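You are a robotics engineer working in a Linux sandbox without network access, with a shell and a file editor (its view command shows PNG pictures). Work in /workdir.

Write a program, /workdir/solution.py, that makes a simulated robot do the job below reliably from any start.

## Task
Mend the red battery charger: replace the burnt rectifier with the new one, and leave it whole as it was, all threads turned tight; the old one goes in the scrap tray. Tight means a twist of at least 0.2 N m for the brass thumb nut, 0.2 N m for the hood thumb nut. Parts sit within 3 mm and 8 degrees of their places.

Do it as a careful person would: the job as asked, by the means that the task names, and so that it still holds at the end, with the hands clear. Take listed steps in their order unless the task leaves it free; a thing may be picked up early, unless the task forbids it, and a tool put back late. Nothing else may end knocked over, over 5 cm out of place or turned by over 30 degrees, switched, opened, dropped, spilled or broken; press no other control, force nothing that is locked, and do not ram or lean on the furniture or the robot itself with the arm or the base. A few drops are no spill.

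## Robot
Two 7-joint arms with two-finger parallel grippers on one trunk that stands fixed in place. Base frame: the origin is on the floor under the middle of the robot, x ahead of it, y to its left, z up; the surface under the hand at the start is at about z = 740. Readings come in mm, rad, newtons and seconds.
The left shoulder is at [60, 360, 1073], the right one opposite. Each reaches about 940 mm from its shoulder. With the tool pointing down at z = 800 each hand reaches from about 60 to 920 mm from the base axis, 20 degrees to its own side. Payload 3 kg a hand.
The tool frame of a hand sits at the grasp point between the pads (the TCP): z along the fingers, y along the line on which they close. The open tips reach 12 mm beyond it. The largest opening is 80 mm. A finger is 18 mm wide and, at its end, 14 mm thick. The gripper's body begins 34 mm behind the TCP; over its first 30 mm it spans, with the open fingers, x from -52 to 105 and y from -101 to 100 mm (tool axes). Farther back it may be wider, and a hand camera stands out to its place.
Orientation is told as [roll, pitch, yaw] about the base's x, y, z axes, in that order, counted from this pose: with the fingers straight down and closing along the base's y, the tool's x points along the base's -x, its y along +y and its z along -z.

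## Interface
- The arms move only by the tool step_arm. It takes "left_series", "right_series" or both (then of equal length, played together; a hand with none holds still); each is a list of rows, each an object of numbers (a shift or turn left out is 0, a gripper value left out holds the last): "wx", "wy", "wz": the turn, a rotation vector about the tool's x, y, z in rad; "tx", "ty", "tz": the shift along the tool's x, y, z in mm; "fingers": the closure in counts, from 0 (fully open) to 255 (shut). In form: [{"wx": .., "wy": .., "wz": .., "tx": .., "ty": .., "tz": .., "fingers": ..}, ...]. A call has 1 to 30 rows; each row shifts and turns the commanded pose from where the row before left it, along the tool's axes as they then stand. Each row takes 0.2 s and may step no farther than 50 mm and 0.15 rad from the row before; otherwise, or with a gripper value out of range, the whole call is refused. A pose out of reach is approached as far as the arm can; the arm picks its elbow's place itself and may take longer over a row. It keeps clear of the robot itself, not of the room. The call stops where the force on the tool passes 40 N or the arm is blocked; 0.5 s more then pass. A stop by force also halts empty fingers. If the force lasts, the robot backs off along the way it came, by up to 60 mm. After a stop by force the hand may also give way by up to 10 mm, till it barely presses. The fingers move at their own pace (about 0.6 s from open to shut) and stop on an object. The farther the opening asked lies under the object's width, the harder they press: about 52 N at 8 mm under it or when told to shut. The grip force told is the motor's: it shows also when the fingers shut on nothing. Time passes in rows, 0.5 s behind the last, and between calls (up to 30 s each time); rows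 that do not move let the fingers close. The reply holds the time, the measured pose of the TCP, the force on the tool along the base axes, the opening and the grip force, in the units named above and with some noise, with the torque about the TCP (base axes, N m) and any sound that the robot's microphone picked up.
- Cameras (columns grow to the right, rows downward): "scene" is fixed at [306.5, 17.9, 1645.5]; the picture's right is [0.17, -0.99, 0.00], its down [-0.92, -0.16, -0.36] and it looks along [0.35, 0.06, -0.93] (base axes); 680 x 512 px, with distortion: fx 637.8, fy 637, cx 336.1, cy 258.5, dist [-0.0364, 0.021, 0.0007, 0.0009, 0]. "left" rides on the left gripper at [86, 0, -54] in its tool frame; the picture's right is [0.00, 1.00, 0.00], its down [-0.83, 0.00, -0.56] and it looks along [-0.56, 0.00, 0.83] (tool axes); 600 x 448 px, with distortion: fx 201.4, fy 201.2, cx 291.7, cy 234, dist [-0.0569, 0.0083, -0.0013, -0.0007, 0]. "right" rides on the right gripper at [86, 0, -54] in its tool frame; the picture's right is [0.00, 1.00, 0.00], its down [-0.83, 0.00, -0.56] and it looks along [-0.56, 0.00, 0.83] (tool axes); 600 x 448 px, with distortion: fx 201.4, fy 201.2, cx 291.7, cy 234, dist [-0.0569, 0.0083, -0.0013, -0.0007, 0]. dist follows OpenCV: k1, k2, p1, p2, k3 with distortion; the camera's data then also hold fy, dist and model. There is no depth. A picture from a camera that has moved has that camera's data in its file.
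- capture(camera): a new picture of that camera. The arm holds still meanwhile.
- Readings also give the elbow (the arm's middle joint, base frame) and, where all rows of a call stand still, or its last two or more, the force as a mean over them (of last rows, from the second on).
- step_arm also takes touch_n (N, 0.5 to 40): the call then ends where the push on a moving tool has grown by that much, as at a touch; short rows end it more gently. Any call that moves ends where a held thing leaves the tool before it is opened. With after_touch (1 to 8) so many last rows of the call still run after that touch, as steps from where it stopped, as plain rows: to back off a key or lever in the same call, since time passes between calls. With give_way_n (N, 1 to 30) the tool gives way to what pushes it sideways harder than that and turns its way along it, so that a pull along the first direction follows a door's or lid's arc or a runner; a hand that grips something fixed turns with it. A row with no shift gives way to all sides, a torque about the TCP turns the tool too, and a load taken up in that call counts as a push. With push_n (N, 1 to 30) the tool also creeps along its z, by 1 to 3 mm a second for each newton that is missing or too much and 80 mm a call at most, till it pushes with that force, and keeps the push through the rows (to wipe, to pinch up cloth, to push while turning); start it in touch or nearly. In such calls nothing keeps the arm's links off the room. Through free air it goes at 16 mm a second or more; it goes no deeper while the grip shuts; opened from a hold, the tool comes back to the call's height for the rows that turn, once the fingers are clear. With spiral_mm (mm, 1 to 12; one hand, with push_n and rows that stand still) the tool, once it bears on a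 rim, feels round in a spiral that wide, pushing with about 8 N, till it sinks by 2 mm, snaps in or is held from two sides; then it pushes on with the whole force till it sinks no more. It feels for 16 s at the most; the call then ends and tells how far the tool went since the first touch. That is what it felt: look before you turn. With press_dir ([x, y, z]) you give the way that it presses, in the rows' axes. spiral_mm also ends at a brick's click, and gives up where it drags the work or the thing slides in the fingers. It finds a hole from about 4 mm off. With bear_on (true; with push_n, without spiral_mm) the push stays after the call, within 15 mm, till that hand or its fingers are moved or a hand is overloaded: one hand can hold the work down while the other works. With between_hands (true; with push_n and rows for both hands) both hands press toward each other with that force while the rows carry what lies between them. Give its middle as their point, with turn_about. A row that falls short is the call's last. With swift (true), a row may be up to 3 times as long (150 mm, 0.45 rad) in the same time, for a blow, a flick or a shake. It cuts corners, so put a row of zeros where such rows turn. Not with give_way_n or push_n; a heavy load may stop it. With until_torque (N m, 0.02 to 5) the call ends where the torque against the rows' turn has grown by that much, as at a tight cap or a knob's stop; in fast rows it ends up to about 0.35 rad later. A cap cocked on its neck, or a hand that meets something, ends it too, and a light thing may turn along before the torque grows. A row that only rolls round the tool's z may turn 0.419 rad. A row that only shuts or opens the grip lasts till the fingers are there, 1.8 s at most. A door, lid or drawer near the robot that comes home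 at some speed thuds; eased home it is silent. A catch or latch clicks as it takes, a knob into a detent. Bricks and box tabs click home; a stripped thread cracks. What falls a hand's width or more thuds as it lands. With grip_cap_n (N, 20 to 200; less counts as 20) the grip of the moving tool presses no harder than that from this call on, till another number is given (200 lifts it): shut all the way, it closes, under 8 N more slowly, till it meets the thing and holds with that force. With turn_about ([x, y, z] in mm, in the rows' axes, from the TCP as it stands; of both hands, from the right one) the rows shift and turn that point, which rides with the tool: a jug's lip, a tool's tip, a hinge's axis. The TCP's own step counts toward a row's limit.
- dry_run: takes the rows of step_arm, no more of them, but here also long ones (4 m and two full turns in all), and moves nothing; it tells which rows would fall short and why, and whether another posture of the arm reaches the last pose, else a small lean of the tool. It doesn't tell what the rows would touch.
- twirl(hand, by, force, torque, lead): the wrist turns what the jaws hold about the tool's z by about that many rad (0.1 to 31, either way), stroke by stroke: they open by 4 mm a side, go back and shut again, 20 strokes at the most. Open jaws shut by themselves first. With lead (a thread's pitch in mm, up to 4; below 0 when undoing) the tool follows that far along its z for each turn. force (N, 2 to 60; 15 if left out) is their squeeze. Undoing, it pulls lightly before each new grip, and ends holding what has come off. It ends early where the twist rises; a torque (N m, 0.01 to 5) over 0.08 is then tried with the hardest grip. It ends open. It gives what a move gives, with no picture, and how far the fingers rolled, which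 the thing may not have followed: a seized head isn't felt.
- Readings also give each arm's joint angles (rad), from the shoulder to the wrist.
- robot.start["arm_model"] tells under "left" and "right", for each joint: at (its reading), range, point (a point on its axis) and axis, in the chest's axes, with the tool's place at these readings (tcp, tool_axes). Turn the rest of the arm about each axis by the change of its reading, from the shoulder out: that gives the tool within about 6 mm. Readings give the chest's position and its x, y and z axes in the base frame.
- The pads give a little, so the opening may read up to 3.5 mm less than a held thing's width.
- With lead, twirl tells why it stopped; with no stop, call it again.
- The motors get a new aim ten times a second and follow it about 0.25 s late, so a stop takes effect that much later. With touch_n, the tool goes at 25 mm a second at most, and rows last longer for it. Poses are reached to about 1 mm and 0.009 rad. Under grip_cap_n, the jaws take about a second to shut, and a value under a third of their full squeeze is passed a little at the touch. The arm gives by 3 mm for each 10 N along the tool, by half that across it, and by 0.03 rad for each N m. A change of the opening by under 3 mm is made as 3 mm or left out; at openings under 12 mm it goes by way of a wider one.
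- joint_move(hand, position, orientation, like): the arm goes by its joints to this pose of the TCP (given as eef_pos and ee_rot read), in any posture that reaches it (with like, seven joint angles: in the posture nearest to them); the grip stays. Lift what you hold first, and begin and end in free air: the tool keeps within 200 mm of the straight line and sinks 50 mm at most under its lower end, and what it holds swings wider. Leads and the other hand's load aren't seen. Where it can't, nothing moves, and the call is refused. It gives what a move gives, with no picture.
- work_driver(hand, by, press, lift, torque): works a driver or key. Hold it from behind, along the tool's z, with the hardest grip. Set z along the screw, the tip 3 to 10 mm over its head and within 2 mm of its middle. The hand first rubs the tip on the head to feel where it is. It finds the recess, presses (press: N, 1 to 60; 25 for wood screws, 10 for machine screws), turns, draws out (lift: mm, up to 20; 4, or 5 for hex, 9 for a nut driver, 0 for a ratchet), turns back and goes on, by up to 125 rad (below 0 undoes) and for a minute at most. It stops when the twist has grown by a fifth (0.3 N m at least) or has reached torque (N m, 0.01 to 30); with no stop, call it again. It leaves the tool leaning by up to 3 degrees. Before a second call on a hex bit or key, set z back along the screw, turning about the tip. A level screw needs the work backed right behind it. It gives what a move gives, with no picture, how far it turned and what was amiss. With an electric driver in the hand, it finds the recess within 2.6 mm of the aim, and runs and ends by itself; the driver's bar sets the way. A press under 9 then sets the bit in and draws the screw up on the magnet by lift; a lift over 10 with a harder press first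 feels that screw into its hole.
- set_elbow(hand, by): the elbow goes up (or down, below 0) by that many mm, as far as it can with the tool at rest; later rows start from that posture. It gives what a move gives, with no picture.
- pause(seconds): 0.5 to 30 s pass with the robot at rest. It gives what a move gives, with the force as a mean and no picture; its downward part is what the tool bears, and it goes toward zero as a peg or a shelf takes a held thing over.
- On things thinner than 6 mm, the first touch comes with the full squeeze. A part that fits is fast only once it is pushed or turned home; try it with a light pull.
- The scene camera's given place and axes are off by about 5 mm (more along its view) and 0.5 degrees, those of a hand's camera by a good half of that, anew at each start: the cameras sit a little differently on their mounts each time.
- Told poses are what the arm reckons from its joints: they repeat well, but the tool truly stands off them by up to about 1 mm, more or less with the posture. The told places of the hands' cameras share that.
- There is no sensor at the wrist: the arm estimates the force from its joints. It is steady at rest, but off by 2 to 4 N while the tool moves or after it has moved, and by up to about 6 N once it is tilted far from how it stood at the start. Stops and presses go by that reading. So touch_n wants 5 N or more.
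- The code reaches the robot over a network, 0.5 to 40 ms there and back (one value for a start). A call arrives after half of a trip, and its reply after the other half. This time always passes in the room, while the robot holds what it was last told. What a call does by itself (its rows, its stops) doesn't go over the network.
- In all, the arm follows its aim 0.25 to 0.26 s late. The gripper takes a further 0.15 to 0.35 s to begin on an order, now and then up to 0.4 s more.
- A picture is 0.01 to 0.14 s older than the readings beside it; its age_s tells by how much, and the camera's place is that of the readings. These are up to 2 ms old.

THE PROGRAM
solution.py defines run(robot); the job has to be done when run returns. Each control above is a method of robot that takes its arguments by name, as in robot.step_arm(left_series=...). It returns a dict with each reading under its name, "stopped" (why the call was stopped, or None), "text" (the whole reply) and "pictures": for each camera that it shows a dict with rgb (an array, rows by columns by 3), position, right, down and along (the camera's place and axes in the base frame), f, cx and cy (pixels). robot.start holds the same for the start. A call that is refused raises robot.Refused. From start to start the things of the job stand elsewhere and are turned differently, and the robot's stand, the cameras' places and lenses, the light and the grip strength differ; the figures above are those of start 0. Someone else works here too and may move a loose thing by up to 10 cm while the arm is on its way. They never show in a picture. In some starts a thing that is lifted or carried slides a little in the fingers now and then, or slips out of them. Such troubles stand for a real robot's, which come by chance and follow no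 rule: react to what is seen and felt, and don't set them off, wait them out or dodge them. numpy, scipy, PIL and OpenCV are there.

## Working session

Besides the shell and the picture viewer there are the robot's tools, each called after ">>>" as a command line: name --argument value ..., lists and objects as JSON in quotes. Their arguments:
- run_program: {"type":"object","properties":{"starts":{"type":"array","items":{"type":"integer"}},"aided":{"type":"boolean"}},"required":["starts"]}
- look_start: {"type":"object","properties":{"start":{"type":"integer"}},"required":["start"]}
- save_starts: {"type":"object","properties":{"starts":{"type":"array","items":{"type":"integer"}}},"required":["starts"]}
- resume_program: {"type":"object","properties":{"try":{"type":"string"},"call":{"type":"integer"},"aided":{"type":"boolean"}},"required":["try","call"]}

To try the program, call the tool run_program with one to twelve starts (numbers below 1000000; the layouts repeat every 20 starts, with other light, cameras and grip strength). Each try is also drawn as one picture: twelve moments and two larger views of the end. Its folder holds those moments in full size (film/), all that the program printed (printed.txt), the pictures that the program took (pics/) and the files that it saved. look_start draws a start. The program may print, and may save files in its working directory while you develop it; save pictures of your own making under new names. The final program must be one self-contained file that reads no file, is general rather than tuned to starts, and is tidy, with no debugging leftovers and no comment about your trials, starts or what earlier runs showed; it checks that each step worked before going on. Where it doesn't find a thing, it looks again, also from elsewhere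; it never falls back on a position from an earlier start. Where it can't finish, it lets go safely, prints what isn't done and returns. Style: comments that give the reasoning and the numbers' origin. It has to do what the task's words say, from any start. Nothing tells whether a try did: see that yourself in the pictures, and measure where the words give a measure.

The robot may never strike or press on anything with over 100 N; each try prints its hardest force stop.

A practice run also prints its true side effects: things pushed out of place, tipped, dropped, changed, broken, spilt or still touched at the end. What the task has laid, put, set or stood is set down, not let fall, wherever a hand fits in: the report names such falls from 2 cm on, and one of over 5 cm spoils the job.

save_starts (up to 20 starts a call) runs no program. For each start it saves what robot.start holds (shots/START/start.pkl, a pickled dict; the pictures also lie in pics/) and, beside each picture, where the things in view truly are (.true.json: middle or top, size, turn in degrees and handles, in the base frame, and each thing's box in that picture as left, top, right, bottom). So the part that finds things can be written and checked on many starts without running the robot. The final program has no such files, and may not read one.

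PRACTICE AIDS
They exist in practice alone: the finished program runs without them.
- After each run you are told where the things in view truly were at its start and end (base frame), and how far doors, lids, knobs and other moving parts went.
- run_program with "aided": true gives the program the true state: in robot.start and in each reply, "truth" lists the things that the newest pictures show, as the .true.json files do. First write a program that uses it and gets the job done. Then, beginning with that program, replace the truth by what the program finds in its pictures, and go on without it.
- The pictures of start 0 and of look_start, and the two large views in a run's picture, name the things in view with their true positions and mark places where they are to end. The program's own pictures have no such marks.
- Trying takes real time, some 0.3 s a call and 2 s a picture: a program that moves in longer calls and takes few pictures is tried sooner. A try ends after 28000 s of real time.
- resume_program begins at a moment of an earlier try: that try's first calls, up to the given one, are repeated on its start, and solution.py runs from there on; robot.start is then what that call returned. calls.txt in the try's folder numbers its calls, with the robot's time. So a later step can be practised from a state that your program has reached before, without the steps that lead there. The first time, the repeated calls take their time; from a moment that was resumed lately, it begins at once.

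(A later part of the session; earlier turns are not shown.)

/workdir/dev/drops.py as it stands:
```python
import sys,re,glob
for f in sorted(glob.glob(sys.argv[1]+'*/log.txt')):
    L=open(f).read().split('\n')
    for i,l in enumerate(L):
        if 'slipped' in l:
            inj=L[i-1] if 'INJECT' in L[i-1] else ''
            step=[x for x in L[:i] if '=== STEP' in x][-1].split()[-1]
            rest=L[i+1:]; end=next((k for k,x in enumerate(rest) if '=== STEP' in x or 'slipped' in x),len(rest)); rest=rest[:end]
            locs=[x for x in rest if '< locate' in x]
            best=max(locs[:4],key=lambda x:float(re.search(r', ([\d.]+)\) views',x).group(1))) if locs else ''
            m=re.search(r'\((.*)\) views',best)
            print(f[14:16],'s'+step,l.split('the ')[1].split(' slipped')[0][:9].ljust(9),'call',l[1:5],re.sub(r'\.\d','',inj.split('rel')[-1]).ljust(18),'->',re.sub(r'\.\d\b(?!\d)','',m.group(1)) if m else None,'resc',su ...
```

>>> run_program --starts '[63,64,66,67,68,69,70,71,72,73,74,85]' --aided true

```text
start 63: the program ran to its end; ended at 1625 s after 1059 calls; force stops 0; side effects: none; picture: runs/026_start63/film.png
truly, at the start (base frame, mm): new rectifier middle [673.0, -115.0, 762.0], turned -90.0 degrees; charger hood middle [623.0, 70.0, 816.0], turned -90.0 degrees; hood thumb nut middle [581.0, 140.0, 846.0], turned -90.0 degrees; hood thumb nut middle [665.0, 0.0, 846.0], turned -90.0 degrees; scrap top [571.0, -115.0, 753.0], turned -90.0 degrees; lead plate pack middle [588.0, -258.0, 803.0], turned -90.0 degrees; lead plate pack middle [588.0, -320.0, 803.0], turned -90.0 degrees; lead plate pack middle [588.0, -382.0, 803.0], turned -90.0 degrees; charger chassis middle [617.0, 70.0, 801.0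], turned -90.0 degrees; lead plate pack middle [708.0, -258.0, 803.0], turned -90.0 degrees; lead plate pack middle [708.0, -320.0, 803.0], turned -90.0 degrees; scrap tray middle [571.0, -115.0, 759.0], turned -90.0 degrees; plate stand middle [648.0, -320.0, 751.0], turned -90.0 degrees; lead plate pack middle [708.0, -382.0, 803.0], turned -90.0 degrees; repair board middle [623.0, 50.0, 750.0], turned -90.0 degrees; folded blue t-shirt middle [691.0, 478.0, 769.0], turned -89.0 degrees
truly, at the end (base frame, mm): charger hood middle [622.0, 70.0, 816.0], turned -90.0 degrees; hood thumb nut middle [580.0, 141.0, 846.0], turned 85.0 degrees; hood thumb nut middle [664.0, 0.0, 846.0], turned 92.0 degrees; burnt rectifier middle [571.0, -116.0, 763.0], turned -45.0 degrees; scrap top [571.0, -115.0, 753.0], turned -90.0 degrees; lead plate pack middle [588.0, -382.0, 803.0], turned -90.0 degrees; six-cell battery case middle [608.0, -585.0, 786.0], turned -90.0 degrees; lead plate pack middle [588.0, -320.0, 803.0], turned -90.0 degrees; folded blue t-shirt middle [691.0, 478.0, 769.0], turned -89.0 degrees; lead plate pack middle [588.0, -258.0, 803.0], turned -90.0 degrees; folded blue t-shirt middle [698.0, 481.0, 749.0], turned -91.0 degrees; lead plate pack middle [708.0, -382.0, 803.0], turned -90.0 degrees; lead link middle [568.0, -761.0, 751.0], turned 0.0 degrees; plate stand middle [648.0, -320.0, 751.0], turned -90.0 degrees
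the hood nut slipped out of the fingers
the hood nut slipped out of the fingers
the hood nut slipped out of the fingers
the hood slipped out of the fingers
the heat sink slipped out of the fingers
the new rectifier slipped out of the fingers
the heat sink slipped out of the fingers
steps done 18 real 2060 s

start 64: the program ran to its end; ended at 1522 s after 947 calls; force stops 0; side effects: none; picture: runs/026_start64/film.png
truly, at the start (base frame, mm): new rectifier middle [673.0, -65.0, 762.0], turned -90.0 degrees; charger hood middle [623.0, 120.0, 816.0], turned -90.0 degrees; hood thumb nut middle [581.0, 190.0, 846.0], turned -90.0 degrees; hood thumb nut middle [665.0, 50.0, 846.0], turned -90.0 degrees; scrap top [571.0, -65.0, 753.0], turned -90.0 degrees; lead plate pack middle [588.0, -208.0, 803.0], turned -90.0 degrees; lead plate pack middle [588.0, -270.0, 803.0], turned -90.0 degrees; lead plate pack middle [588.0, -332.0, 803.0], turned -90.0 degrees; scrap tray middle [571.0, -65.0, 759.0], turned -90.0 degrees; lead plate pack middle [708.0, -208.0, 803.0], turned -90.0 degrees; plate stand middle [648.0, -270.0, 751.0], turned -90.0 degrees; lead plate pack middle [708.0, -270.0, 803.0], turned -90.0 degrees; lead plate pack middle [708.0, -332.0, 803.0], turned -90.0 degrees; charger chassis middle [617.0, 120.0, 801.0], turned -90.0 degrees; repair board middle [623.0, 100.0, 750.0], turned -90.0 degrees; charger leaflet middle [868.0, 75.0, 873.0], turned -96.0 degrees
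truly, at the end (base frame, mm): charger hood middle [622.0, 119.0, 816.0], turned -91.0 degrees; hood thumb nut middle [581.0, 190.0, 846.0], turned 42.0 degrees; hood thumb nut middle [663.0, 49.0, 846.0], turned -178.0 degrees; burnt rectifier middle [571.0, -65.0, 763.0], turned -134.0 degrees; scrap top [571.0, -65.0, 753.0], turned -90.0 degrees; six-cell battery case middle [608.0, -535.0, 786.0], turned -90.0 degrees; lead plate pack middle [588.0, -332.0, 803.0], turned -90.0 degrees; folded blue t-shirt middle [692.0, 528.0, 769.0], turned -89.0 degrees; lead link middle [568.0, -711.0, 751.0], turned 0.0 degrees; lead plate pack middle [588.0, -270.0, 803.0], turned -90.0 degrees; folded blue t-shirt middle [699.0, 531.0, 749.0], turned -91.0 degrees; lead link middle [568.0, -754.0, 751.0], turned 0.0 degrees; lead plate pack middle [708.0, -332.0, 803.0], turned -90.0 degrees
the hood nut slipped out of the fingers
the hood nut slipped out of the fingers
the hood nut slipped out of the fingers
the hood slipped out of the fingers
the brass nut slipped out of the fingers
the new rectifier slipped out of the fingers
the heat sink slipped out of the fingers
the hood slipped out of the fingers
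steps done 18 real 1933 s

start 66: the program ran to its end; ended at 657 s after 397 calls; force stops 0; side effects: none; picture: runs/026_start66/film.png
truly, at the start (base frame, mm): new rectifier middle [673.0, -115.0, 762.0], turned -90.0 degrees; charger hood middle [623.0, 70.0, 816.0], turned -90.0 degrees; hood thumb nut middle [581.0, 140.0, 846.0], turned -90.0 degrees; hood thumb nut middle [665.0, 0.0, 846.0], turned -90.0 degrees; scrap top [571.0, -115.0, 753.0], turned -90.0 degrees; charger chassis middle [617.0, 70.0, 801.0], turned -90.0 degrees; lead plate pack middle [588.0, -258.0, 803.0], turned -90.0 degrees; lead plate pack middle [588.0, -320.0, 803.0], turned -90.0 degrees; lead plate pack middle [588.0, -382.0, 803.0], turned -90.0 degrees; lead plate pack middle [708.0, -258.0, 803.0], turned -90.0 degrees; lead plate pack middle [708.0, -320.0, 803.0], turned -90.0 degrees; repair board middle [623.0, 50.0, 750.0], turned -90.0 degrees; lead plate pack middle [708.0, -382.0, 803.0], turned -90.0 degrees; plate stand middle [648.0, -320.0, 751.0], turned -90.0 degrees; scrap tray middle [571.0, -115.0, 759.0], turned -90.0 degrees; folded blue t-shirt middle [692.0, 478.0, 769.0], turned -89.0 degrees
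truly, at the end (base frame, mm): 
the new rectifier slipped out of the fingers
the heat sink slipped out of the fingers
the brass nut slipped out of the fingers
stopped: the brass nut lies where the fingers cannot get at it
not done: screw the brass nut tight; put back the hood; screw a hood nut tight; screw a hood nut tight; see that the burnt rectifier is still in the tray
steps done 13 real 789 s

start 67: the program ran to its end; ended at 1627 s after 1008 calls; force stops 0; side effects: none; picture: runs/026_start67/film.png
truly, at the start (base frame, mm): new rectifier middle [673.0, -165.0, 762.0], turned -90.0 degrees; charger hood middle [623.0, 20.0, 816.0], turned -90.0 degrees; hood thumb nut middle [581.0, 90.0, 846.0], turned -90.0 degrees; hood thumb nut middle [665.0, -50.0, 846.0], turned -90.0 degrees; scrap top [571.0, -165.0, 753.0], turned -90.0 degrees; charger chassis middle [617.0, 20.0, 801.0], turned -90.0 degrees; lead plate pack middle [588.0, -308.0, 803.0], turned -90.0 degrees; repair board middle [623.0, 0.0, 750.0], turned -90.0 degrees; scrap tray middle [571.0, -165.0, 759.0], turned -90.0 degrees; lead plate pack middle [588.0, -370.0, 803.0], turned -90.0 degrees; folded blue t-shirt middle [692.0, 428.0, 769.0], turned -89.0 degrees; lead plate pack middle [708.0, -308.0, 803.0], turned -90.0 degrees; folded blue t-shirt middle [699.0, 431.0, 749.0], turned -91.0 degrees; lead plate pack middle [588.0, -432.0, 803.0], turned -90.0 degrees; lead plate pack middle [708.0, -370.0, 803.0], turned -90.0 degrees; plate stand middle [648.0, -370.0, 751.0], turned -90.0 degrees
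truly, at the end (base frame, mm): new rectifier middle [621.0, -15.0, 790.0], turned -89.0 degrees; charger hood middle [622.0, 21.0, 816.0], turned -89.0 degrees; hood thumb nut middle [579.0, 91.0, 846.0], turned 91.0 degrees; hood thumb nut middle [664.0, -48.0, 846.0], turned 129.0 degrees; burnt rectifier middle [568.0, -165.0, 763.0], turned -19.0 degrees; scrap top [571.0, -165.0, 753.0], turned -90.0 degrees; lead plate pack middle [588.0, -432.0, 803.0], turned -90.0 degrees; lead plate pack middle [588.0, -370.0, 803.0], turned -90.0 degrees; six-cell battery case middle [608.0, -635.0, 786.0], turned -90.0 degrees; lead plate pack middle [588.0, -308.0, 803.0], turned -90.0 degrees; folded blue t-shirt middle [692.0, 428.0, 769.0], turned -89.0 degrees; lead plate pack middle [708.0, -432.0, 803.0], turned -90.0 degrees; plate stand middle [648.0, -370.0, 751.0], turned -90.0 degrees; folded blue t-shirt middle [699.0, 431.0, 749.0], turned -91.0 degrees; lead plate pack middle [708.0, -370.0, 803.0], turned -90.0 degrees
the hood nut slipped out of the fingers
the hood nut slipped out of the fingers
the hood nut slipped out of the fingers
the hood nut slipped out of the fingers
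the hood slipped out of the fingers
the burnt rectifier slipped out of the fingers
the new rectifier slipped out of the fingers
the heat sink slipped out of the fingers
the brass nut slipped out of the fingers
the hood slipped out of the fingers
the hood nut slipped out of the fingers
steps done 18 real 2088 s

start 68: the program ran to its end; ended at 1454 s after 895 calls; force stops 0; side effects: none; picture: runs/026_start68/film.png
truly, at the start (base frame, mm): new rectifier middle [773.0, -65.0, 762.0], turned -90.0 degrees; charger hood middle [723.0, 120.0, 816.0], turned -90.0 degrees; hood thumb nut middle [681.0, 190.0, 846.0], turned -90.0 degrees; hood thumb nut middle [765.0, 50.0, 846.0], turned -90.0 degrees; scrap top [671.0, -65.0, 753.0], turned -90.0 degrees; lead plate pack middle [688.0, -208.0, 803.0], turned -90.0 degrees; lead plate pack middle [688.0, -270.0, 803.0], turned -90.0 degrees; lead plate pack middle [688.0, -332.0, 803.0], turned -90.0 degrees; scrap tray middle [671.0, -65.0, 759.0], turned -90.0 degrees; lead plate pack middle [808.0, -208.0, 803.0], turned -90.0 degrees; charger chassis middle [717.0, 120.0, 801.0], turned -90.0 degrees; plate stand middle [748.0, -270.0, 751.0], turned -90.0 degrees; lead plate pack middle [808.0, -270.0, 803.0], turned -90.0 degrees; lead plate pack middle [808.0, -332.0, 803.0], turned -90.0 degrees; repair board middle [723.0, 100.0, 750.0], turned -90.0 degrees
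truly, at the end (base frame, mm): charger hood middle [723.0, 120.0, 816.0], turned -89.0 degrees; hood thumb nut middle [681.0, 190.0, 846.0], turned -140.0 degrees; hood thumb nut middle [765.0, 50.0, 846.0], turned 43.0 degrees; burnt rectifier middle [672.0, -64.0, 763.0], turned -44.0 degrees; scrap top [671.0, -65.0, 753.0], turned -90.0 degrees; six-cell battery case middle [708.0, -535.0, 786.0], turned -90.0 degrees; lead plate pack middle [688.0, -332.0, 803.0], turned -90.0 degrees
the hood nut slipped out of the fingers
the heat sink slipped out of the fingers
the new rectifier slipped out of the fingers
the hood nut slipped out of the fingers
the hood nut slipped out of the fingers
steps done 18 real 1911 s

start 69: the program ran to its end; ended at 1172 s after 703 calls; force stops 0; side effects: none; picture: runs/026_start69/film.png
truly, at the start (base frame, mm): new rectifier middle [723.0, -65.0, 762.0], turned -90.0 degrees; charger hood middle [673.0, 120.0, 816.0], turned -90.0 degrees; hood thumb nut middle [631.0, 190.0, 846.0], turned -90.0 degrees; hood thumb nut middle [715.0, 50.0, 846.0], turned -90.0 degrees; scrap top [621.0, -65.0, 753.0], turned -90.0 degrees; lead plate pack middle [638.0, -208.0, 803.0], turned -90.0 degrees; charger chassis middle [667.0, 120.0, 801.0], turned -90.0 degrees; scrap tray middle [621.0, -65.0, 759.0], turned -90.0 degrees; lead plate pack middle [638.0, -270.0, 803.0], turned -90.0 degrees; repair board middle [673.0, 100.0, 750.0], turned -90.0 degrees; lead plate pack middle [638.0, -332.0, 803.0], turned -90.0 degrees; lead plate pack middle [758.0, -208.0, 803.0], turned -90.0 degrees; folded blue t-shirt middle [741.0, 528.0, 769.0], turned -89.0 degrees; lead plate pack middle [758.0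, -270.0, 803.0], turned -90.0 degrees; plate stand middle [698.0, -270.0, 751.0], turned -90.0 degrees; folded blue t-shirt middle [748.0, 531.0, 749.0], turned -91.0 degrees
truly, at the end (base frame, mm): charger hood middle [671.0, 121.0, 816.0], turned -90.0 degrees; hood thumb nut middle [630.0, 190.0, 846.0], turned -78.0 degrees; hood thumb nut middle [713.0, 50.0, 846.0], turned -56.0 degrees; burnt rectifier middle [621.0, -65.0, 763.0], turned -44.0 degrees; scrap top [621.0, -64.0, 753.0], turned -90.0 degrees; six-cell battery case middle [658.0, -535.0, 786.0], turned -90.0 degrees; lead plate pack middle [638.0, -332.0, 803.0], turned -90.0 degrees; lead link middle [618.0, -711.0, 751.0], turned 0.0 degrees; lead plate pack middle [638.0, -270.0, 803.0], turned -90.0 degrees; folded blue t-shirt middle [741.0, 528.0, 769.0], turned -89.0 degrees
the hood slipped out of the fingers
the heat sink slipped out of the fingers
the burnt rectifier slipped out of the fingers
the hood nut slipped out of the fingers
steps done 18 real 1545 s

start 70: the program ran to its end; ended at 1167 s after 705 calls; force stops 0; side effects: none; picture: runs/026_start70/film.png
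truly, at the start (base frame, mm): new rectifier middle [673.0, -165.0, 762.0], turned -90.0 degrees; charger hood middle [623.0, 20.0, 816.0], turned -90.0 degrees; hood thumb nut middle [581.0, 90.0, 846.0], turned -90.0 degrees; hood thumb nut middle [665.0, -50.0, 846.0], turned -90.0 degrees; scrap top [571.0, -165.0, 753.0], turned -90.0 degrees; lead plate pack middle [588.0, -308.0, 803.0], turned -90.0 degrees; lead plate pack middle [588.0, -370.0, 803.0], turned -90.0 degrees; lead plate pack middle [588.0, -432.0, 803.0], turned -90.0 degrees; lead plate pack middle [708.0, -308.0, 803.0], turned -90.0 degrees; scrap tray middle [571.0, -165.0, 759.0], turned -90.0 degrees; lead plate pack middle [708.0, -370.0, 803.0], turned -90.0 degrees; plate stand middle [648.0, -370.0, 751.0], turned -90.0 degrees; folded blue t-shirt middle [691.0, 428.0, 769.0], turned -89.0 degrees; charger chassis middle [617.0, 20.0, 801.0], turned -90.0 degrees; lead plate pack middle [708.0, -432.0, 803.0], turned -90.0 degrees; folded blue t-shirt middle [699.0, 431.0, 749.0], turned -91.0 degrees
truly, at the end (base frame, mm): new rectifier middle [620.0, -15.0, 790.0], turned -89.0 degrees; charger hood middle [622.0, 20.0, 816.0], turned -90.0 degrees; hood thumb nut middle [579.0, 90.0, 846.0], turned -141.0 degrees; hood thumb nut middle [663.0, -49.0, 846.0], turned 101.0 degrees; burnt rectifier middle [571.0, -165.0, 763.0], turned -46.0 degrees; scrap top [570.0, -164.0, 753.0], turned -90.0 degrees; lead plate pack middle [588.0, -432.0, 803.0], turned -90.0 degrees; lead plate pack middle [588.0, -370.0, 803.0], turned -90.0 degrees; six-cell battery case middle [608.0, -635.0, 786.0], turned -90.0 degrees; lead plate pack middle [588.0, -308.0, 803.0], turned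 -90.0 degrees; folded blue t-shirt middle [691.0, 428.0, 769.0], turned -89.0 degrees; lead plate pack middle [708.0, -432.0, 803.0], turned -90.0 degrees; plate stand middle [648.0, -370.0, 751.0], turned -90.0 degrees; folded blue t-shirt middle [699.0, 431.0, 749.0], turned -91.0 degrees; lead plate pack middle [708.0, -370.0, 803.0], turned -90.0 degrees
the brass nut slipped out of the fingers
the brass nut slipped out of the fingers
the heat sink slipped out of the fingers
the heat sink slipped out of the fingers
the hood nut slipped out of the fingers
steps done 18 real 1527 s

start 71: the program ran to its end; ended at 1115 s after 652 calls; force stops 0; side effects: ch burnt was dropped, not set down; picture: runs/026_start71/film.png
truly, at the start (base frame, mm): new rectifier middle [673.0, -165.0, 762.0], turned -90.0 degrees; charger hood middle [623.0, 20.0, 816.0], turned -90.0 degrees; hood thumb nut middle [581.0, 90.0, 846.0], turned -90.0 degrees; hood thumb nut middle [665.0, -50.0, 846.0], turned -90.0 degrees; scrap top [571.0, -165.0, 753.0], turned -90.0 degrees; lead plate pack middle [588.0, -308.0, 803.0], turned -90.0 degrees; lead plate pack middle [588.0, -370.0, 803.0], turned -90.0 degrees; lead plate pack middle [708.0, -308.0, 803.0], turned -90.0 degrees; charger chassis middle [617.0, 20.0, 801.0], turned -90.0 degrees; scrap tray middle [571.0, -165.0, 759.0], turned -90.0 degrees; lead plate pack middle [708.0, -370.0, 803.0], turned -90.0 degrees; lead plate pack middle [588.0, -432.0, 803.0], turned -90.0 degrees; plate stand middle [648.0, -370.0, 751.0], turned -90.0 degrees; lead plate pack middle [708.0, -432.0, 803.0], turned -90.0 degrees; repair board middle [623.0, 0.0, 750.0], turned -90.0 degrees; folded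 blue t-shirt middle [691.0, 428.0, 769.0], turned -89.0 degrees
truly, at the end (base frame, mm): new rectifier middle [620.0, -14.0, 790.0], turned -91.0 degrees; charger hood middle [620.0, 21.0, 816.0], turned -91.0 degrees; hood thumb nut middle [580.0, 91.0, 846.0], turned -138.0 degrees; hood thumb nut middle [661.0, -50.0, 846.0], turned -44.0 degrees; burnt rectifier middle [579.0, -165.0, 763.0], turned 171.0 degrees; scrap top [570.0, -168.0, 753.0], turned -91.0 degrees; lead plate pack middle [588.0, -432.0, 803.0], turned -90.0 degrees; lead plate pack middle [588.0, -370.0, 803.0], turned -90.0 degrees; six-cell battery case middle [608.0, -635.0, 786.0], turned -90.0 degrees; lead plate pack middle [588.0, -308.0, 803.0], turned -90.0 degrees; folded blue t-shirt middle [691.0, 428.0, 769.0], turned -89.0 degrees; lead plate pack middle [708.0, -432.0, 803.0], turned -90.0 degrees; plate stand middle [648.0, -370.0, 751.0], turned -90.0 degrees; folded blue t-shirt middle [699.0, 431.0, 749.0], turned -91.0 degrees; lead plate pack middle [708.0, -370.0, 803.0], turned -90.0 degrees
the hood nut slipped out of the fingers
the hood nut slipped out of the fingers
the burnt rectifier slipped out of the fingers
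the burnt rectifier slipped out of the fingers
the brass nut slipped out of the fingers
steps done 18 real 1490 s

start 72: the program ran to its end; ended at 1347 s after 846 calls; force stops 0; side effects: none; picture: runs/026_start72/film.png
truly, at the start (base frame, mm): new rectifier middle [673.0, -115.0, 762.0], turned -90.0 degrees; charger hood middle [623.0, 70.0, 816.0], turned -90.0 degrees; hood thumb nut middle [581.0, 140.0, 846.0], turned -90.0 degrees; hood thumb nut middle [665.0, 0.0, 846.0], turned -90.0 degrees; scrap top [571.0, -115.0, 753.0], turned -90.0 degrees; lead plate pack middle [588.0, -258.0, 803.0], turned -90.0 degrees; lead plate pack middle [588.0, -320.0, 803.0], turned -90.0 degrees; lead plate pack middle [708.0, -258.0, 803.0], turned -90.0 degrees; scrap tray middle [571.0, -115.0, 759.0], turned -90.0 degrees; lead plate pack middle [708.0, -320.0, 803.0], turned -90.0 degrees; charger chassis middle [617.0, 70.0, 801.0], turned -90.0 degrees; lead plate pack middle [588.0, -382.0, 803.0], turned -90.0 degrees; plate stand middle [648.0, -320.0, 751.0], turned -90.0 degrees; lead plate pack middle [708.0, -382.0, 803.0], turned -90.0 degrees; repair board middle [623.0, 50.0, 750.0], turned -90.0 degrees
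truly, at the end (base frame, mm): charger hood middle [622.0, 68.0, 816.0], turned -91.0 degrees; hood thumb nut middle [581.0, 140.0, 846.0], turned -137.0 degrees; hood thumb nut middle [663.0, -1.0, 846.0], turned -99.0 degrees; burnt rectifier middle [571.0, -115.0, 763.0], turned -45.0 degrees; scrap top [571.0, -115.0, 753.0], turned -90.0 degrees; lead plate pack middle [588.0, -382.0, 803.0], turned -90.0 degrees; six-cell battery case middle [608.0, -585.0, 786.0], turned -90.0 degrees; lead plate pack middle [588.0, -320.0, 803.0], turned -90.0 degrees; folded blue t-shirt middle [691.0, 478.0, 769.0], turned -89.0 degrees; lead plate pack middle [588.0, -258.0, 803.0], turned -90.0 degrees; folded blue t-shirt middle [698.0, 481.0, 749.0], turned -91.0 degrees; lead plate pack middle [708.0, -382.0, 803.0], turned -90.0 degrees; lead link middle [568.0, -761.0, 751.0], turned 0.0 degrees; plate stand middle [648.0, -320.0, 751.0], turned -90.0 degrees
the hood nut slipped out of the fingers
the hood nut slipped out of the fingers
the heat sink slipped out of the fingers
the heat sink slipped out of the fingers
the brass nut slipped out of the fingers
the hood slipped out of the fingers
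the hood nut slipped out of the fingers
steps done 18 real 1707 s

start 73: the program ran to its end; ended at 1140 s after 645 calls; force stops 0; side effects: ch burnt was dropped, not set down; picture: runs/026_start73/film.png
truly, at the start (base frame, mm): new rectifier middle [673.0, -115.0, 762.0], turned -90.0 degrees; charger hood middle [623.0, 70.0, 816.0], turned -90.0 degrees; hood thumb nut middle [581.0, 140.0, 846.0], turned -90.0 degrees; hood thumb nut middle [665.0, 0.0, 846.0], turned -90.0 degrees; scrap top [571.0, -115.0, 753.0], turned -90.0 degrees; lead plate pack middle [588.0, -258.0, 803.0], turned -90.0 degrees; lead plate pack middle [588.0, -320.0, 803.0], turned -90.0 degrees; scrap tray middle [571.0, -115.0, 759.0], turned -90.0 degrees; folded blue t-shirt middle [692.0, 478.0, 769.0], turned -89.0 degrees; lead plate pack middle [708.0, -258.0, 803.0], turned -90.0 degrees; lead plate pack middle [588.0, -382.0, 803.0], turned -90.0 degrees; charger chassis middle [617.0, 70.0, 801.0], turned -90.0 degrees; folded blue t-shirt middle [699.0, 481.0, 749.0], turned -91.0 degrees; lead plate pack middle [708.0, -320.0, 803.0], turned -90.0 degrees; plate stand middle [648.0, -320.0, 751.0], turned -90.0 degrees; lead plate pack middle [708.0, -382.0, 803.0], turned -90.0 degrees
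truly, at the end (base frame, mm): charger hood middle [621.0, 70.0, 816.0], turned -90.0 degrees; hood thumb nut middle [580.0, 140.0, 846.0], turned 46.0 degrees; hood thumb nut middle [664.0, 0.0, 846.0], turned -46.0 degrees; burnt rectifier middle [574.0, -101.0, 763.0], turned -44.0 degrees; scrap top [571.0, -114.0, 753.0], turned -90.0 degrees; lead plate pack middle [588.0, -382.0, 803.0], turned -90.0 degrees; six-cell battery case middle [608.0, -585.0, 786.0], turned -90.0 degrees; lead plate pack middle [588.0, -320.0, 803.0], turned -90.0 degrees; folded blue t-shirt middle [692.0, 478.0, 769.0], turned -89.0 degrees; lead plate pack middle [588.0, -258.0, 803.0], turned -90.0 degrees; folded blue t-shirt middle [699.0, 481.0, 749.0], turned -91.0 degrees; lead plate pack middle [708.0, -382.0, 803.0], turned -90.0 degrees; lead link middle [568.0, -761.0, 751.0], turned 0.0 degrees; plate stand middle [648.0, -320.0, 751.0], turned -90.0 degrees
the brass nut slipped out of the fingers
the heat sink slipped out of the fingers
the burnt rectifier slipped out of the fingers
the brass nut slipped out of the fingers
steps done 18 real 1590 s

start 74: the program ran to its end; ended at 1086 s after 606 calls; force stops 1, the hardest at 40 N; side effects: none; picture: runs/026_start74/film.png
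truly, at the start (base frame, mm): new rectifier middle [673.0, -115.0, 762.0], turned -90.0 degrees; charger hood middle [623.0, 70.0, 816.0], turned -90.0 degrees; hood thumb nut middle [581.0, 140.0, 846.0], turned -90.0 degrees; hood thumb nut middle [665.0, 0.0, 846.0], turned -90.0 degrees; scrap top [571.0, -115.0, 753.0], turned -90.0 degrees; lead plate pack middle [708.0, -258.0, 803.0], turned -90.0 degrees; charger chassis middle [617.0, 70.0, 801.0], turned -90.0 degrees; lead plate pack middle [588.0, -258.0, 803.0], turned -90.0 degrees; lead plate pack middle [708.0, -320.0, 803.0], turned -90.0 degrees; lead plate pack middle [588.0, -320.0, 803.0], turned -90.0 degrees; lead plate pack middle [708.0, -382.0, 803.0], turned -90.0 degrees; lead plate pack middle [588.0, -382.0, 803.0], turned -90.0 degrees; repair board middle [623.0, 50.0, 750.0], turned -90.0 degrees; plate stand middle [648.0, -320.0, 751.0], turned -90.0 degrees; scrap tray middle [571.0, -115.0, 759.0], turned -90.0 degrees; folded blue t-shirt middle [691.0, 478.0, 769.0], turned -89.0 degrees
truly, at the end (base frame, mm): charger hood middle [622.0, 72.0, 816.0], turned -90.0 degrees; hood thumb nut middle [579.0, 143.0, 846.0], turned 43.0 degrees; hood thumb nut middle [663.0, 3.0, 846.0], turned -77.0 degrees; burnt rectifier middle [569.0, -112.0, 763.0], turned -45.0 degrees; scrap top [570.0, -113.0, 753.0], turned -90.0 degrees; lead plate pack middle [588.0, -382.0, 803.0], turned -90.0 degrees; six-cell battery case middle [608.0, -585.0, 786.0], turned -90.0 degrees; lead plate pack middle [588.0, -320.0, 803.0], turned -90.0 degrees; folded blue t-shirt middle [691.0, 478.0, 769.0], turned -89.0 degrees; lead plate pack middle [588.0, -258.0, 803.0], turned -90.0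 degrees; folded blue t-shirt middle [698.0, 481.0, 749.0], turned -91.0 degrees; lead plate pack middle [708.0, -382.0, 803.0], turned -90.0 degrees; lead link middle [568.0, -761.0, 751.0], turned 0.0 degrees; plate stand middle [648.0, -320.0, 751.0], turned -90.0 degrees
the hood slipped out of the fingers
the hood slipped out of the fingers
the hood nut slipped out of the fingers
steps done 18 real 1528 s

start 85: the program ran to its end; ended at 1249 s after 726 calls; force stops 0; side effects: none; picture: runs/026_start85/film.png
truly, at the start (base frame, mm): new rectifier middle [773.0, -15.0, 762.0], turned -90.0 degrees; charger hood middle [723.0, 170.0, 816.0], turned -90.0 degrees; hood thumb nut middle [681.0, 240.0, 846.0], turned -90.0 degrees; hood thumb nut middle [765.0, 100.0, 846.0], turned -90.0 degrees; scrap top [671.0, -15.0, 753.0], turned -90.0 degrees; charger chassis middle [717.0, 170.0, 801.0], turned -90.0 degrees; repair board middle [723.0, 150.0, 750.0], turned -90.0 degrees; scrap tray middle [671.0, -15.0, 759.0], turned -90.0 degrees; lead plate pack middle [688.0, -158.0, 803.0], turned -90.0 degrees; folded blue t-shirt middle [792.0, 578.0, 769.0], turned -89.0 degrees
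truly, at the end (base frame, mm): charger hood middle [724.0, 170.0, 816.0], turned -91.0 degrees; hood thumb nut middle [682.0, 240.0, 846.0], turned 52.0 degrees; hood thumb nut middle [764.0, 99.0, 846.0], turned 138.0 degrees; burnt rectifier middle [672.0, -14.0, 763.0], turned -135.0 degrees; scrap top [672.0, -15.0, 753.0], turned -90.0 degrees; six-cell battery case middle [708.0, -485.0, 786.0], turned -90.0 degrees; lead link middle [668.0, -661.0, 751.0], turned 0.0 degrees
the hood slipped out of the fingers
the new rectifier slipped out of the fingers
the heat sink slipped out of the fingers
steps done 18 real 1660 s
```

```bash
cd /workdir; python dev/drops.py runs/026 | awk '!/resc 0 srch 1 $/ || /burnt/'; echo; python dev/drops.py runs/026 | grep -c . ; grep -B4 -A2 "passed its" runs/026_start74/log.txt | grep -v LOOK | cut -c1-170; grep -h "PRINT.*N m" runs/026*/log.txt | sed 's/.*up to //' | sort | uniq -c | tr '\n' ' '
```

```text
63 s4 hood nut  call  241  [-143  -79  149]  -> [401  20 747] y-179 t180, 0.42 resc 2 srch 3 
63 s9 heat sink call  487  [-163 -123  149]  -> [491 -35.  751] y0 t0, 0.55 resc 1 srch 2 
64 s2 hood nut  call   81  [-160   69  218]  -> [428 234.  750] y29 t90, 0.44 resc 1 srch 2 
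64 s4 hood nut  call  207  [-158  -98  102]  -> [453 -23 747] y-179 t180, 0.46 resc 1 srch 1 
64 s4 hood nut  call  239  [-178 -152  149]  -> [404 -88 746] y-0 t0, 0.61 resc 1 srch 2 
64 s8 brass nut call  398  [-133 -144  150]  -> [ 418 -225  746] y-0 t0, 0.71 resc 2 srch 3 
66 s13 brass nut call  369  [-55 -78 149. ]   -> [499   4 747] y-178 t180, 0.63 resc 1 srch 1 STOP
67 s2 hood nut  call   84  [-107.    69  149] -> [524  89 756] y0 t0, 0.61 resc 1 srch 1 
67 s4 hood nut  call  215  [-159.   -81  150] -> [ 526 -156  762. ] y112 t54, 0.20 resc 2 srch 3 
67 s10 burnt rec call  469  [ -21 -100  150]  -> [544 -89 765. ] y-3 t60, 0.39 resc 1 srch 2 
67 s15 hood nut  call  763                    -> [361 118 747] y178 t180, 0.45 resc 2 srch 3 
68 s9 heat sink call  247                    -> [551.  152 749] y178 t180, 0.74 resc 5 srch 6 
68 s16 hood nut  call  752  [-160.   -77  149] -> [507  53 747] y0 t0, 0.65 resc 1 srch 2 
69 s10 burnt rec call  301  [ -52 -184.    42] -> [621 -67 768] y45 t0, 0.48 resc 0 srch 1 
71 s10 burnt rec call  290  [  0 -36 105. ]   -> [620 -14 794] y0 t0, 0.52 resc 0 srch 1 
71 s10 burnt rec call  314                    -> [ 579 -164  758] y171 t180, 0.49 resc 0 srch 1 
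72 s2 hood nut  call  108  [-112   71  149]  -> [402  41.  747] y-0 t0, 0.66 resc 1 srch 2 
72 s9 heat sink call  307  [-92.  -74 149]   -> [341 -75 750. ] y-0 t0, 0.73 resc 2 srch 3 
73 s10 burnt rec call  303  [ -50 -186.   149] -> [ 574 -100  767] y46 t0, 0.77 resc 0 srch 1 
85 s12 heat sink call  362  [-15 -20 149]     -> [437 -26 750] y-1 t0, 0.60 resc 2 srch 3 

65
[  15   14.1] < free_spot hood nut = [463.   71.  744.1] y-31.6 t180.0 
[  16   19.5]    . l 8  [614.8, 73.9, 939.7] [-0.002, -0.002, -0.545] F [0.4, 1.3, -1.1] Tz -0.08 w 79.9 q 0.15 0.40 0.35 1.91 -0.17 0.86 0.04  
[  17   20.8]    . l 4  [462.4, 70.9, 879.2] [-0.002, -0.005, -0.55] F [0.8, 1.5, 0.2] Tz -0.02 w 30.3 q 0.20 0.19 0.41 2.42 -0.14 0.55 0.17  
[  18   23.7]    . l 12  [463.1, 70.5, 767.5] [-0.003, -0.002, -0.55] F [-1.1, 0.1, 0.7] Tz -0.07 w 30.3 q 0.30 0.49 0.26 2.36 -0.39 0.32 0.35  
[  19   25.5]    . l 17 {'touch_n': 6} [462.4, 70.2, 752.4] [-0.002, -0.002, -0.552] F [-0.5, 0.8, -0.3] Tz 0.08 w 30.3 q 0.33 0.53 0.23 2.35 -0.41 0.29 0.37 STOP stopped
[  20   26.6]    . l 12 {'touch_n': 9} [462.5, 70.3, 752.2] [-0.002, -0.002, -0.55] F [0.0, 0.3, 1.1] Tz 0.09 w 30.3 q 0.33 0.53 0.23 2.35 -0.41 0.29 0.37 STOP stopped in
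[  21   27.3]    . l 1  [462.1, 69.9, 781.9] [-0.003, -0.004, -0.551] F [-0.8, 0.9, -1.1] Tz -0.04 w 30.3 q 0.28 0.45 0.28 2.38 -0.36 0.35 0.33  
      5 0.36 N m       5 0.37 N m       7 0.38 N m       3 0.39 N m       3 0.40 N m       4 0.41 N m       2 0.42 N m       1 0.43 N m       1 0.45 N m       1 0.46 N m       1 0.48 N m 
```

```bash
cd /workdir && ls && wc -l src/*.py && cat build.py && cat src/a_head.py src/b_shapes.py
```

```text
build.py
dev
lst.py
mm.py
mont.py
pics
runs
shots
solution.py
src
start0
tmp
   76 src/a_head.py
   44 src/b_shapes.py
  153 src/c_view.py
   92 src/d_kit.py
  142 src/e_find.py
  214 src/f_arm.py
  836 src/g_job.py
    8 src/z_run.py
 1565 total
import sys,glob,base64,pickle,argparse
ap=argparse.ArgumentParser(); ap.add_argument('--dev',action='store_true'); ap.add_argument('--ck'); ap.add_argument('--stop',type=int,default=-1); ap.add_argument('--extra'); a=ap.parse_args()
src=''.join(open(f).read() for f in sorted(glob.glob('/workdir/src/[a-z]_*.py')))
if a.dev or a.ck or a.extra:
    r=b''
    if a.ck:
        r=open(a.ck,'rb').read(); st=pickle.loads(r)
        if 'state' in st: st=st['state']; r=pickle.dumps(st)
        print('resume at call',st['_n'])
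    src+='\nRESUME=%r\nSTOP_AT=%d\nEXTRA=None\n'%(base64.b64encode(r),a.stop)+open('/workdir/dev/hook.py').read()
    if a.extra: src+='\n'+open(a.extra).read()
compile(src,'s','exec'); open('/workdir/solution.py','w').write(src)
import copy
from contextlib import suppress
from itertools import islice, product

import cv2
import numpy as np
from scipy.spatial.transform import Rotation

PI = np.pi
X, Y, UP = np.eye(3)


# ---------------------------------------------------------------- poses

def pose(p=(0, 0, 0), R=np.eye(3)):
    T = np.eye(4)
    T[:3, :3], T[:3, 3] = R, p
    return T


def turn(w):
    return Rotation.from_rotvec(w).as_matrix()


def flat(p, yaw=0.0):
    """The pose of an upright thing."""
    return pose(p, turn(UP * yaw))


def down(p, yaw, pitch=0.0):
    """The pose of a tool that points down, or is pitched from there about the line on which the
    fingers close; a pitch above 0 raises the camera."""
    return pose(p, turn(UP * yaw) @ np.diag([-1.0, 1.0, -1.0]) @ turn(Y * pitch))


def at(T, P):
    return np.asarray(P, float) @ T[:3, :3].T + T[:3, 3]


def nudged(T, d):
    """T shifted by d[:3] and turned about its own origin by d[3:]."""
    return pose(T[:3, 3] + d[:3], turn(d[3:]) @ T[:3, :3])


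def yaw_of(T):
    """Heading of a thing or tool, read from its y axis."""
    return np.arctan2(-T[0, 1], T[1, 1])


def tilt_of(T):
    return np.arccos(np.clip(T[2, 2], -1, 1))


def angle_between(A, B):
    return Rotation.from_matrix(A[:3, :3].T @ B[:3, :3]).magnitude()


def level(grip):
    """A part's pose in the tool's frame without its lean."""
    tool = down((0, 0, 0), 0)
    return inv(tool) @ flat(at(tool, grip[:3, 3]), yaw_of(tool @ grip))


def wrap(a, period=2 * PI):
    return (a + period / 2) % period - period / 2


def norm(v):
    return np.linalg.norm(v, axis=-1)


def grid(*axes):
    return np.stack(np.meshgrid(*axes, indexing='ij'), -1).reshape(-1, len(axes))


inv = np.linalg.inv


# ---------------------------------------------------------------- edge models
# A model is a table of points on edges: place (3), direction (3), the normals
# of the two faces that meet there (3 + 3), and 1 where the edge shows only as
# an outline (the flank of a cylinder), 2 where that is also hidden from above.

def line(a, b, n1=UP, n2=UP, step=3.0, outline=0):
    a, b = np.array(a, float), np.array(b, float)
    n = max(2, int(norm(b - a) / step))
    return np.array([[*(a + (b - a) * (i + 0.5) / n), *((b - a) / norm(b - a)), *n1, *n2, outline]
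                     for i in range(n)])


def ring(r, z, face=1, n=12, xy=(0, 0), rim=0.0):
    """A circle on a top (face 1) or bottom (-1); as rim goes to 1, it also shows from the side."""
    rows = []
    for a in np.arange(n) * 2 * PI / n:
        out = np.array([np.cos(a), np.sin(a), 0])
        side = np.sin(rim * PI / 2) * out + np.cos(rim * PI / 2) * face * UP
        rows.append([*(r * out + [*xy, z]), *np.cross(UP, out), *(face * UP), *side, 0])
    return np.array(rows)


def flanks(r, z0, z1, xy=(0, 0), step=4.0, outline=1):
    ways = [np.array([np.cos(a), np.sin(a), 0]) for a in np.arange(49) * PI / 24]
    return np.vstack([line(r * b + [*xy, z0], r * b + [*xy, z1], a, c, step, outline)
                      for a, b, c in zip(ways[0::2], ways[1::2], ways[2::2])])


def block(lo, hi, step=3.0):
    rows, corner, axes = [], np.array([lo, hi], float), np.eye(3)
    for k in range(3):
        i, j = (k + 1) % 3, (k + 2) % 3
        for s, t in grid((0, 1), (0, 1)):
            base = axes[i] * corner[s, i] + axes[j] * corner[t, j]
            rows.append(line(base + axes[k] * lo[k], base + axes[k] * hi[k],
                             axes[i] * (2 * s - 1), axes[j] * (2 * t - 1), step))
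    return np.vstack(rows)


def moved(model, T):
    R = T[:3, :3]
    return np.hstack([at(T, model[:, :3]), *[model[:, i:i + 3] @ R.T for i in (3, 6, 9)], model[:, 12:]])
```

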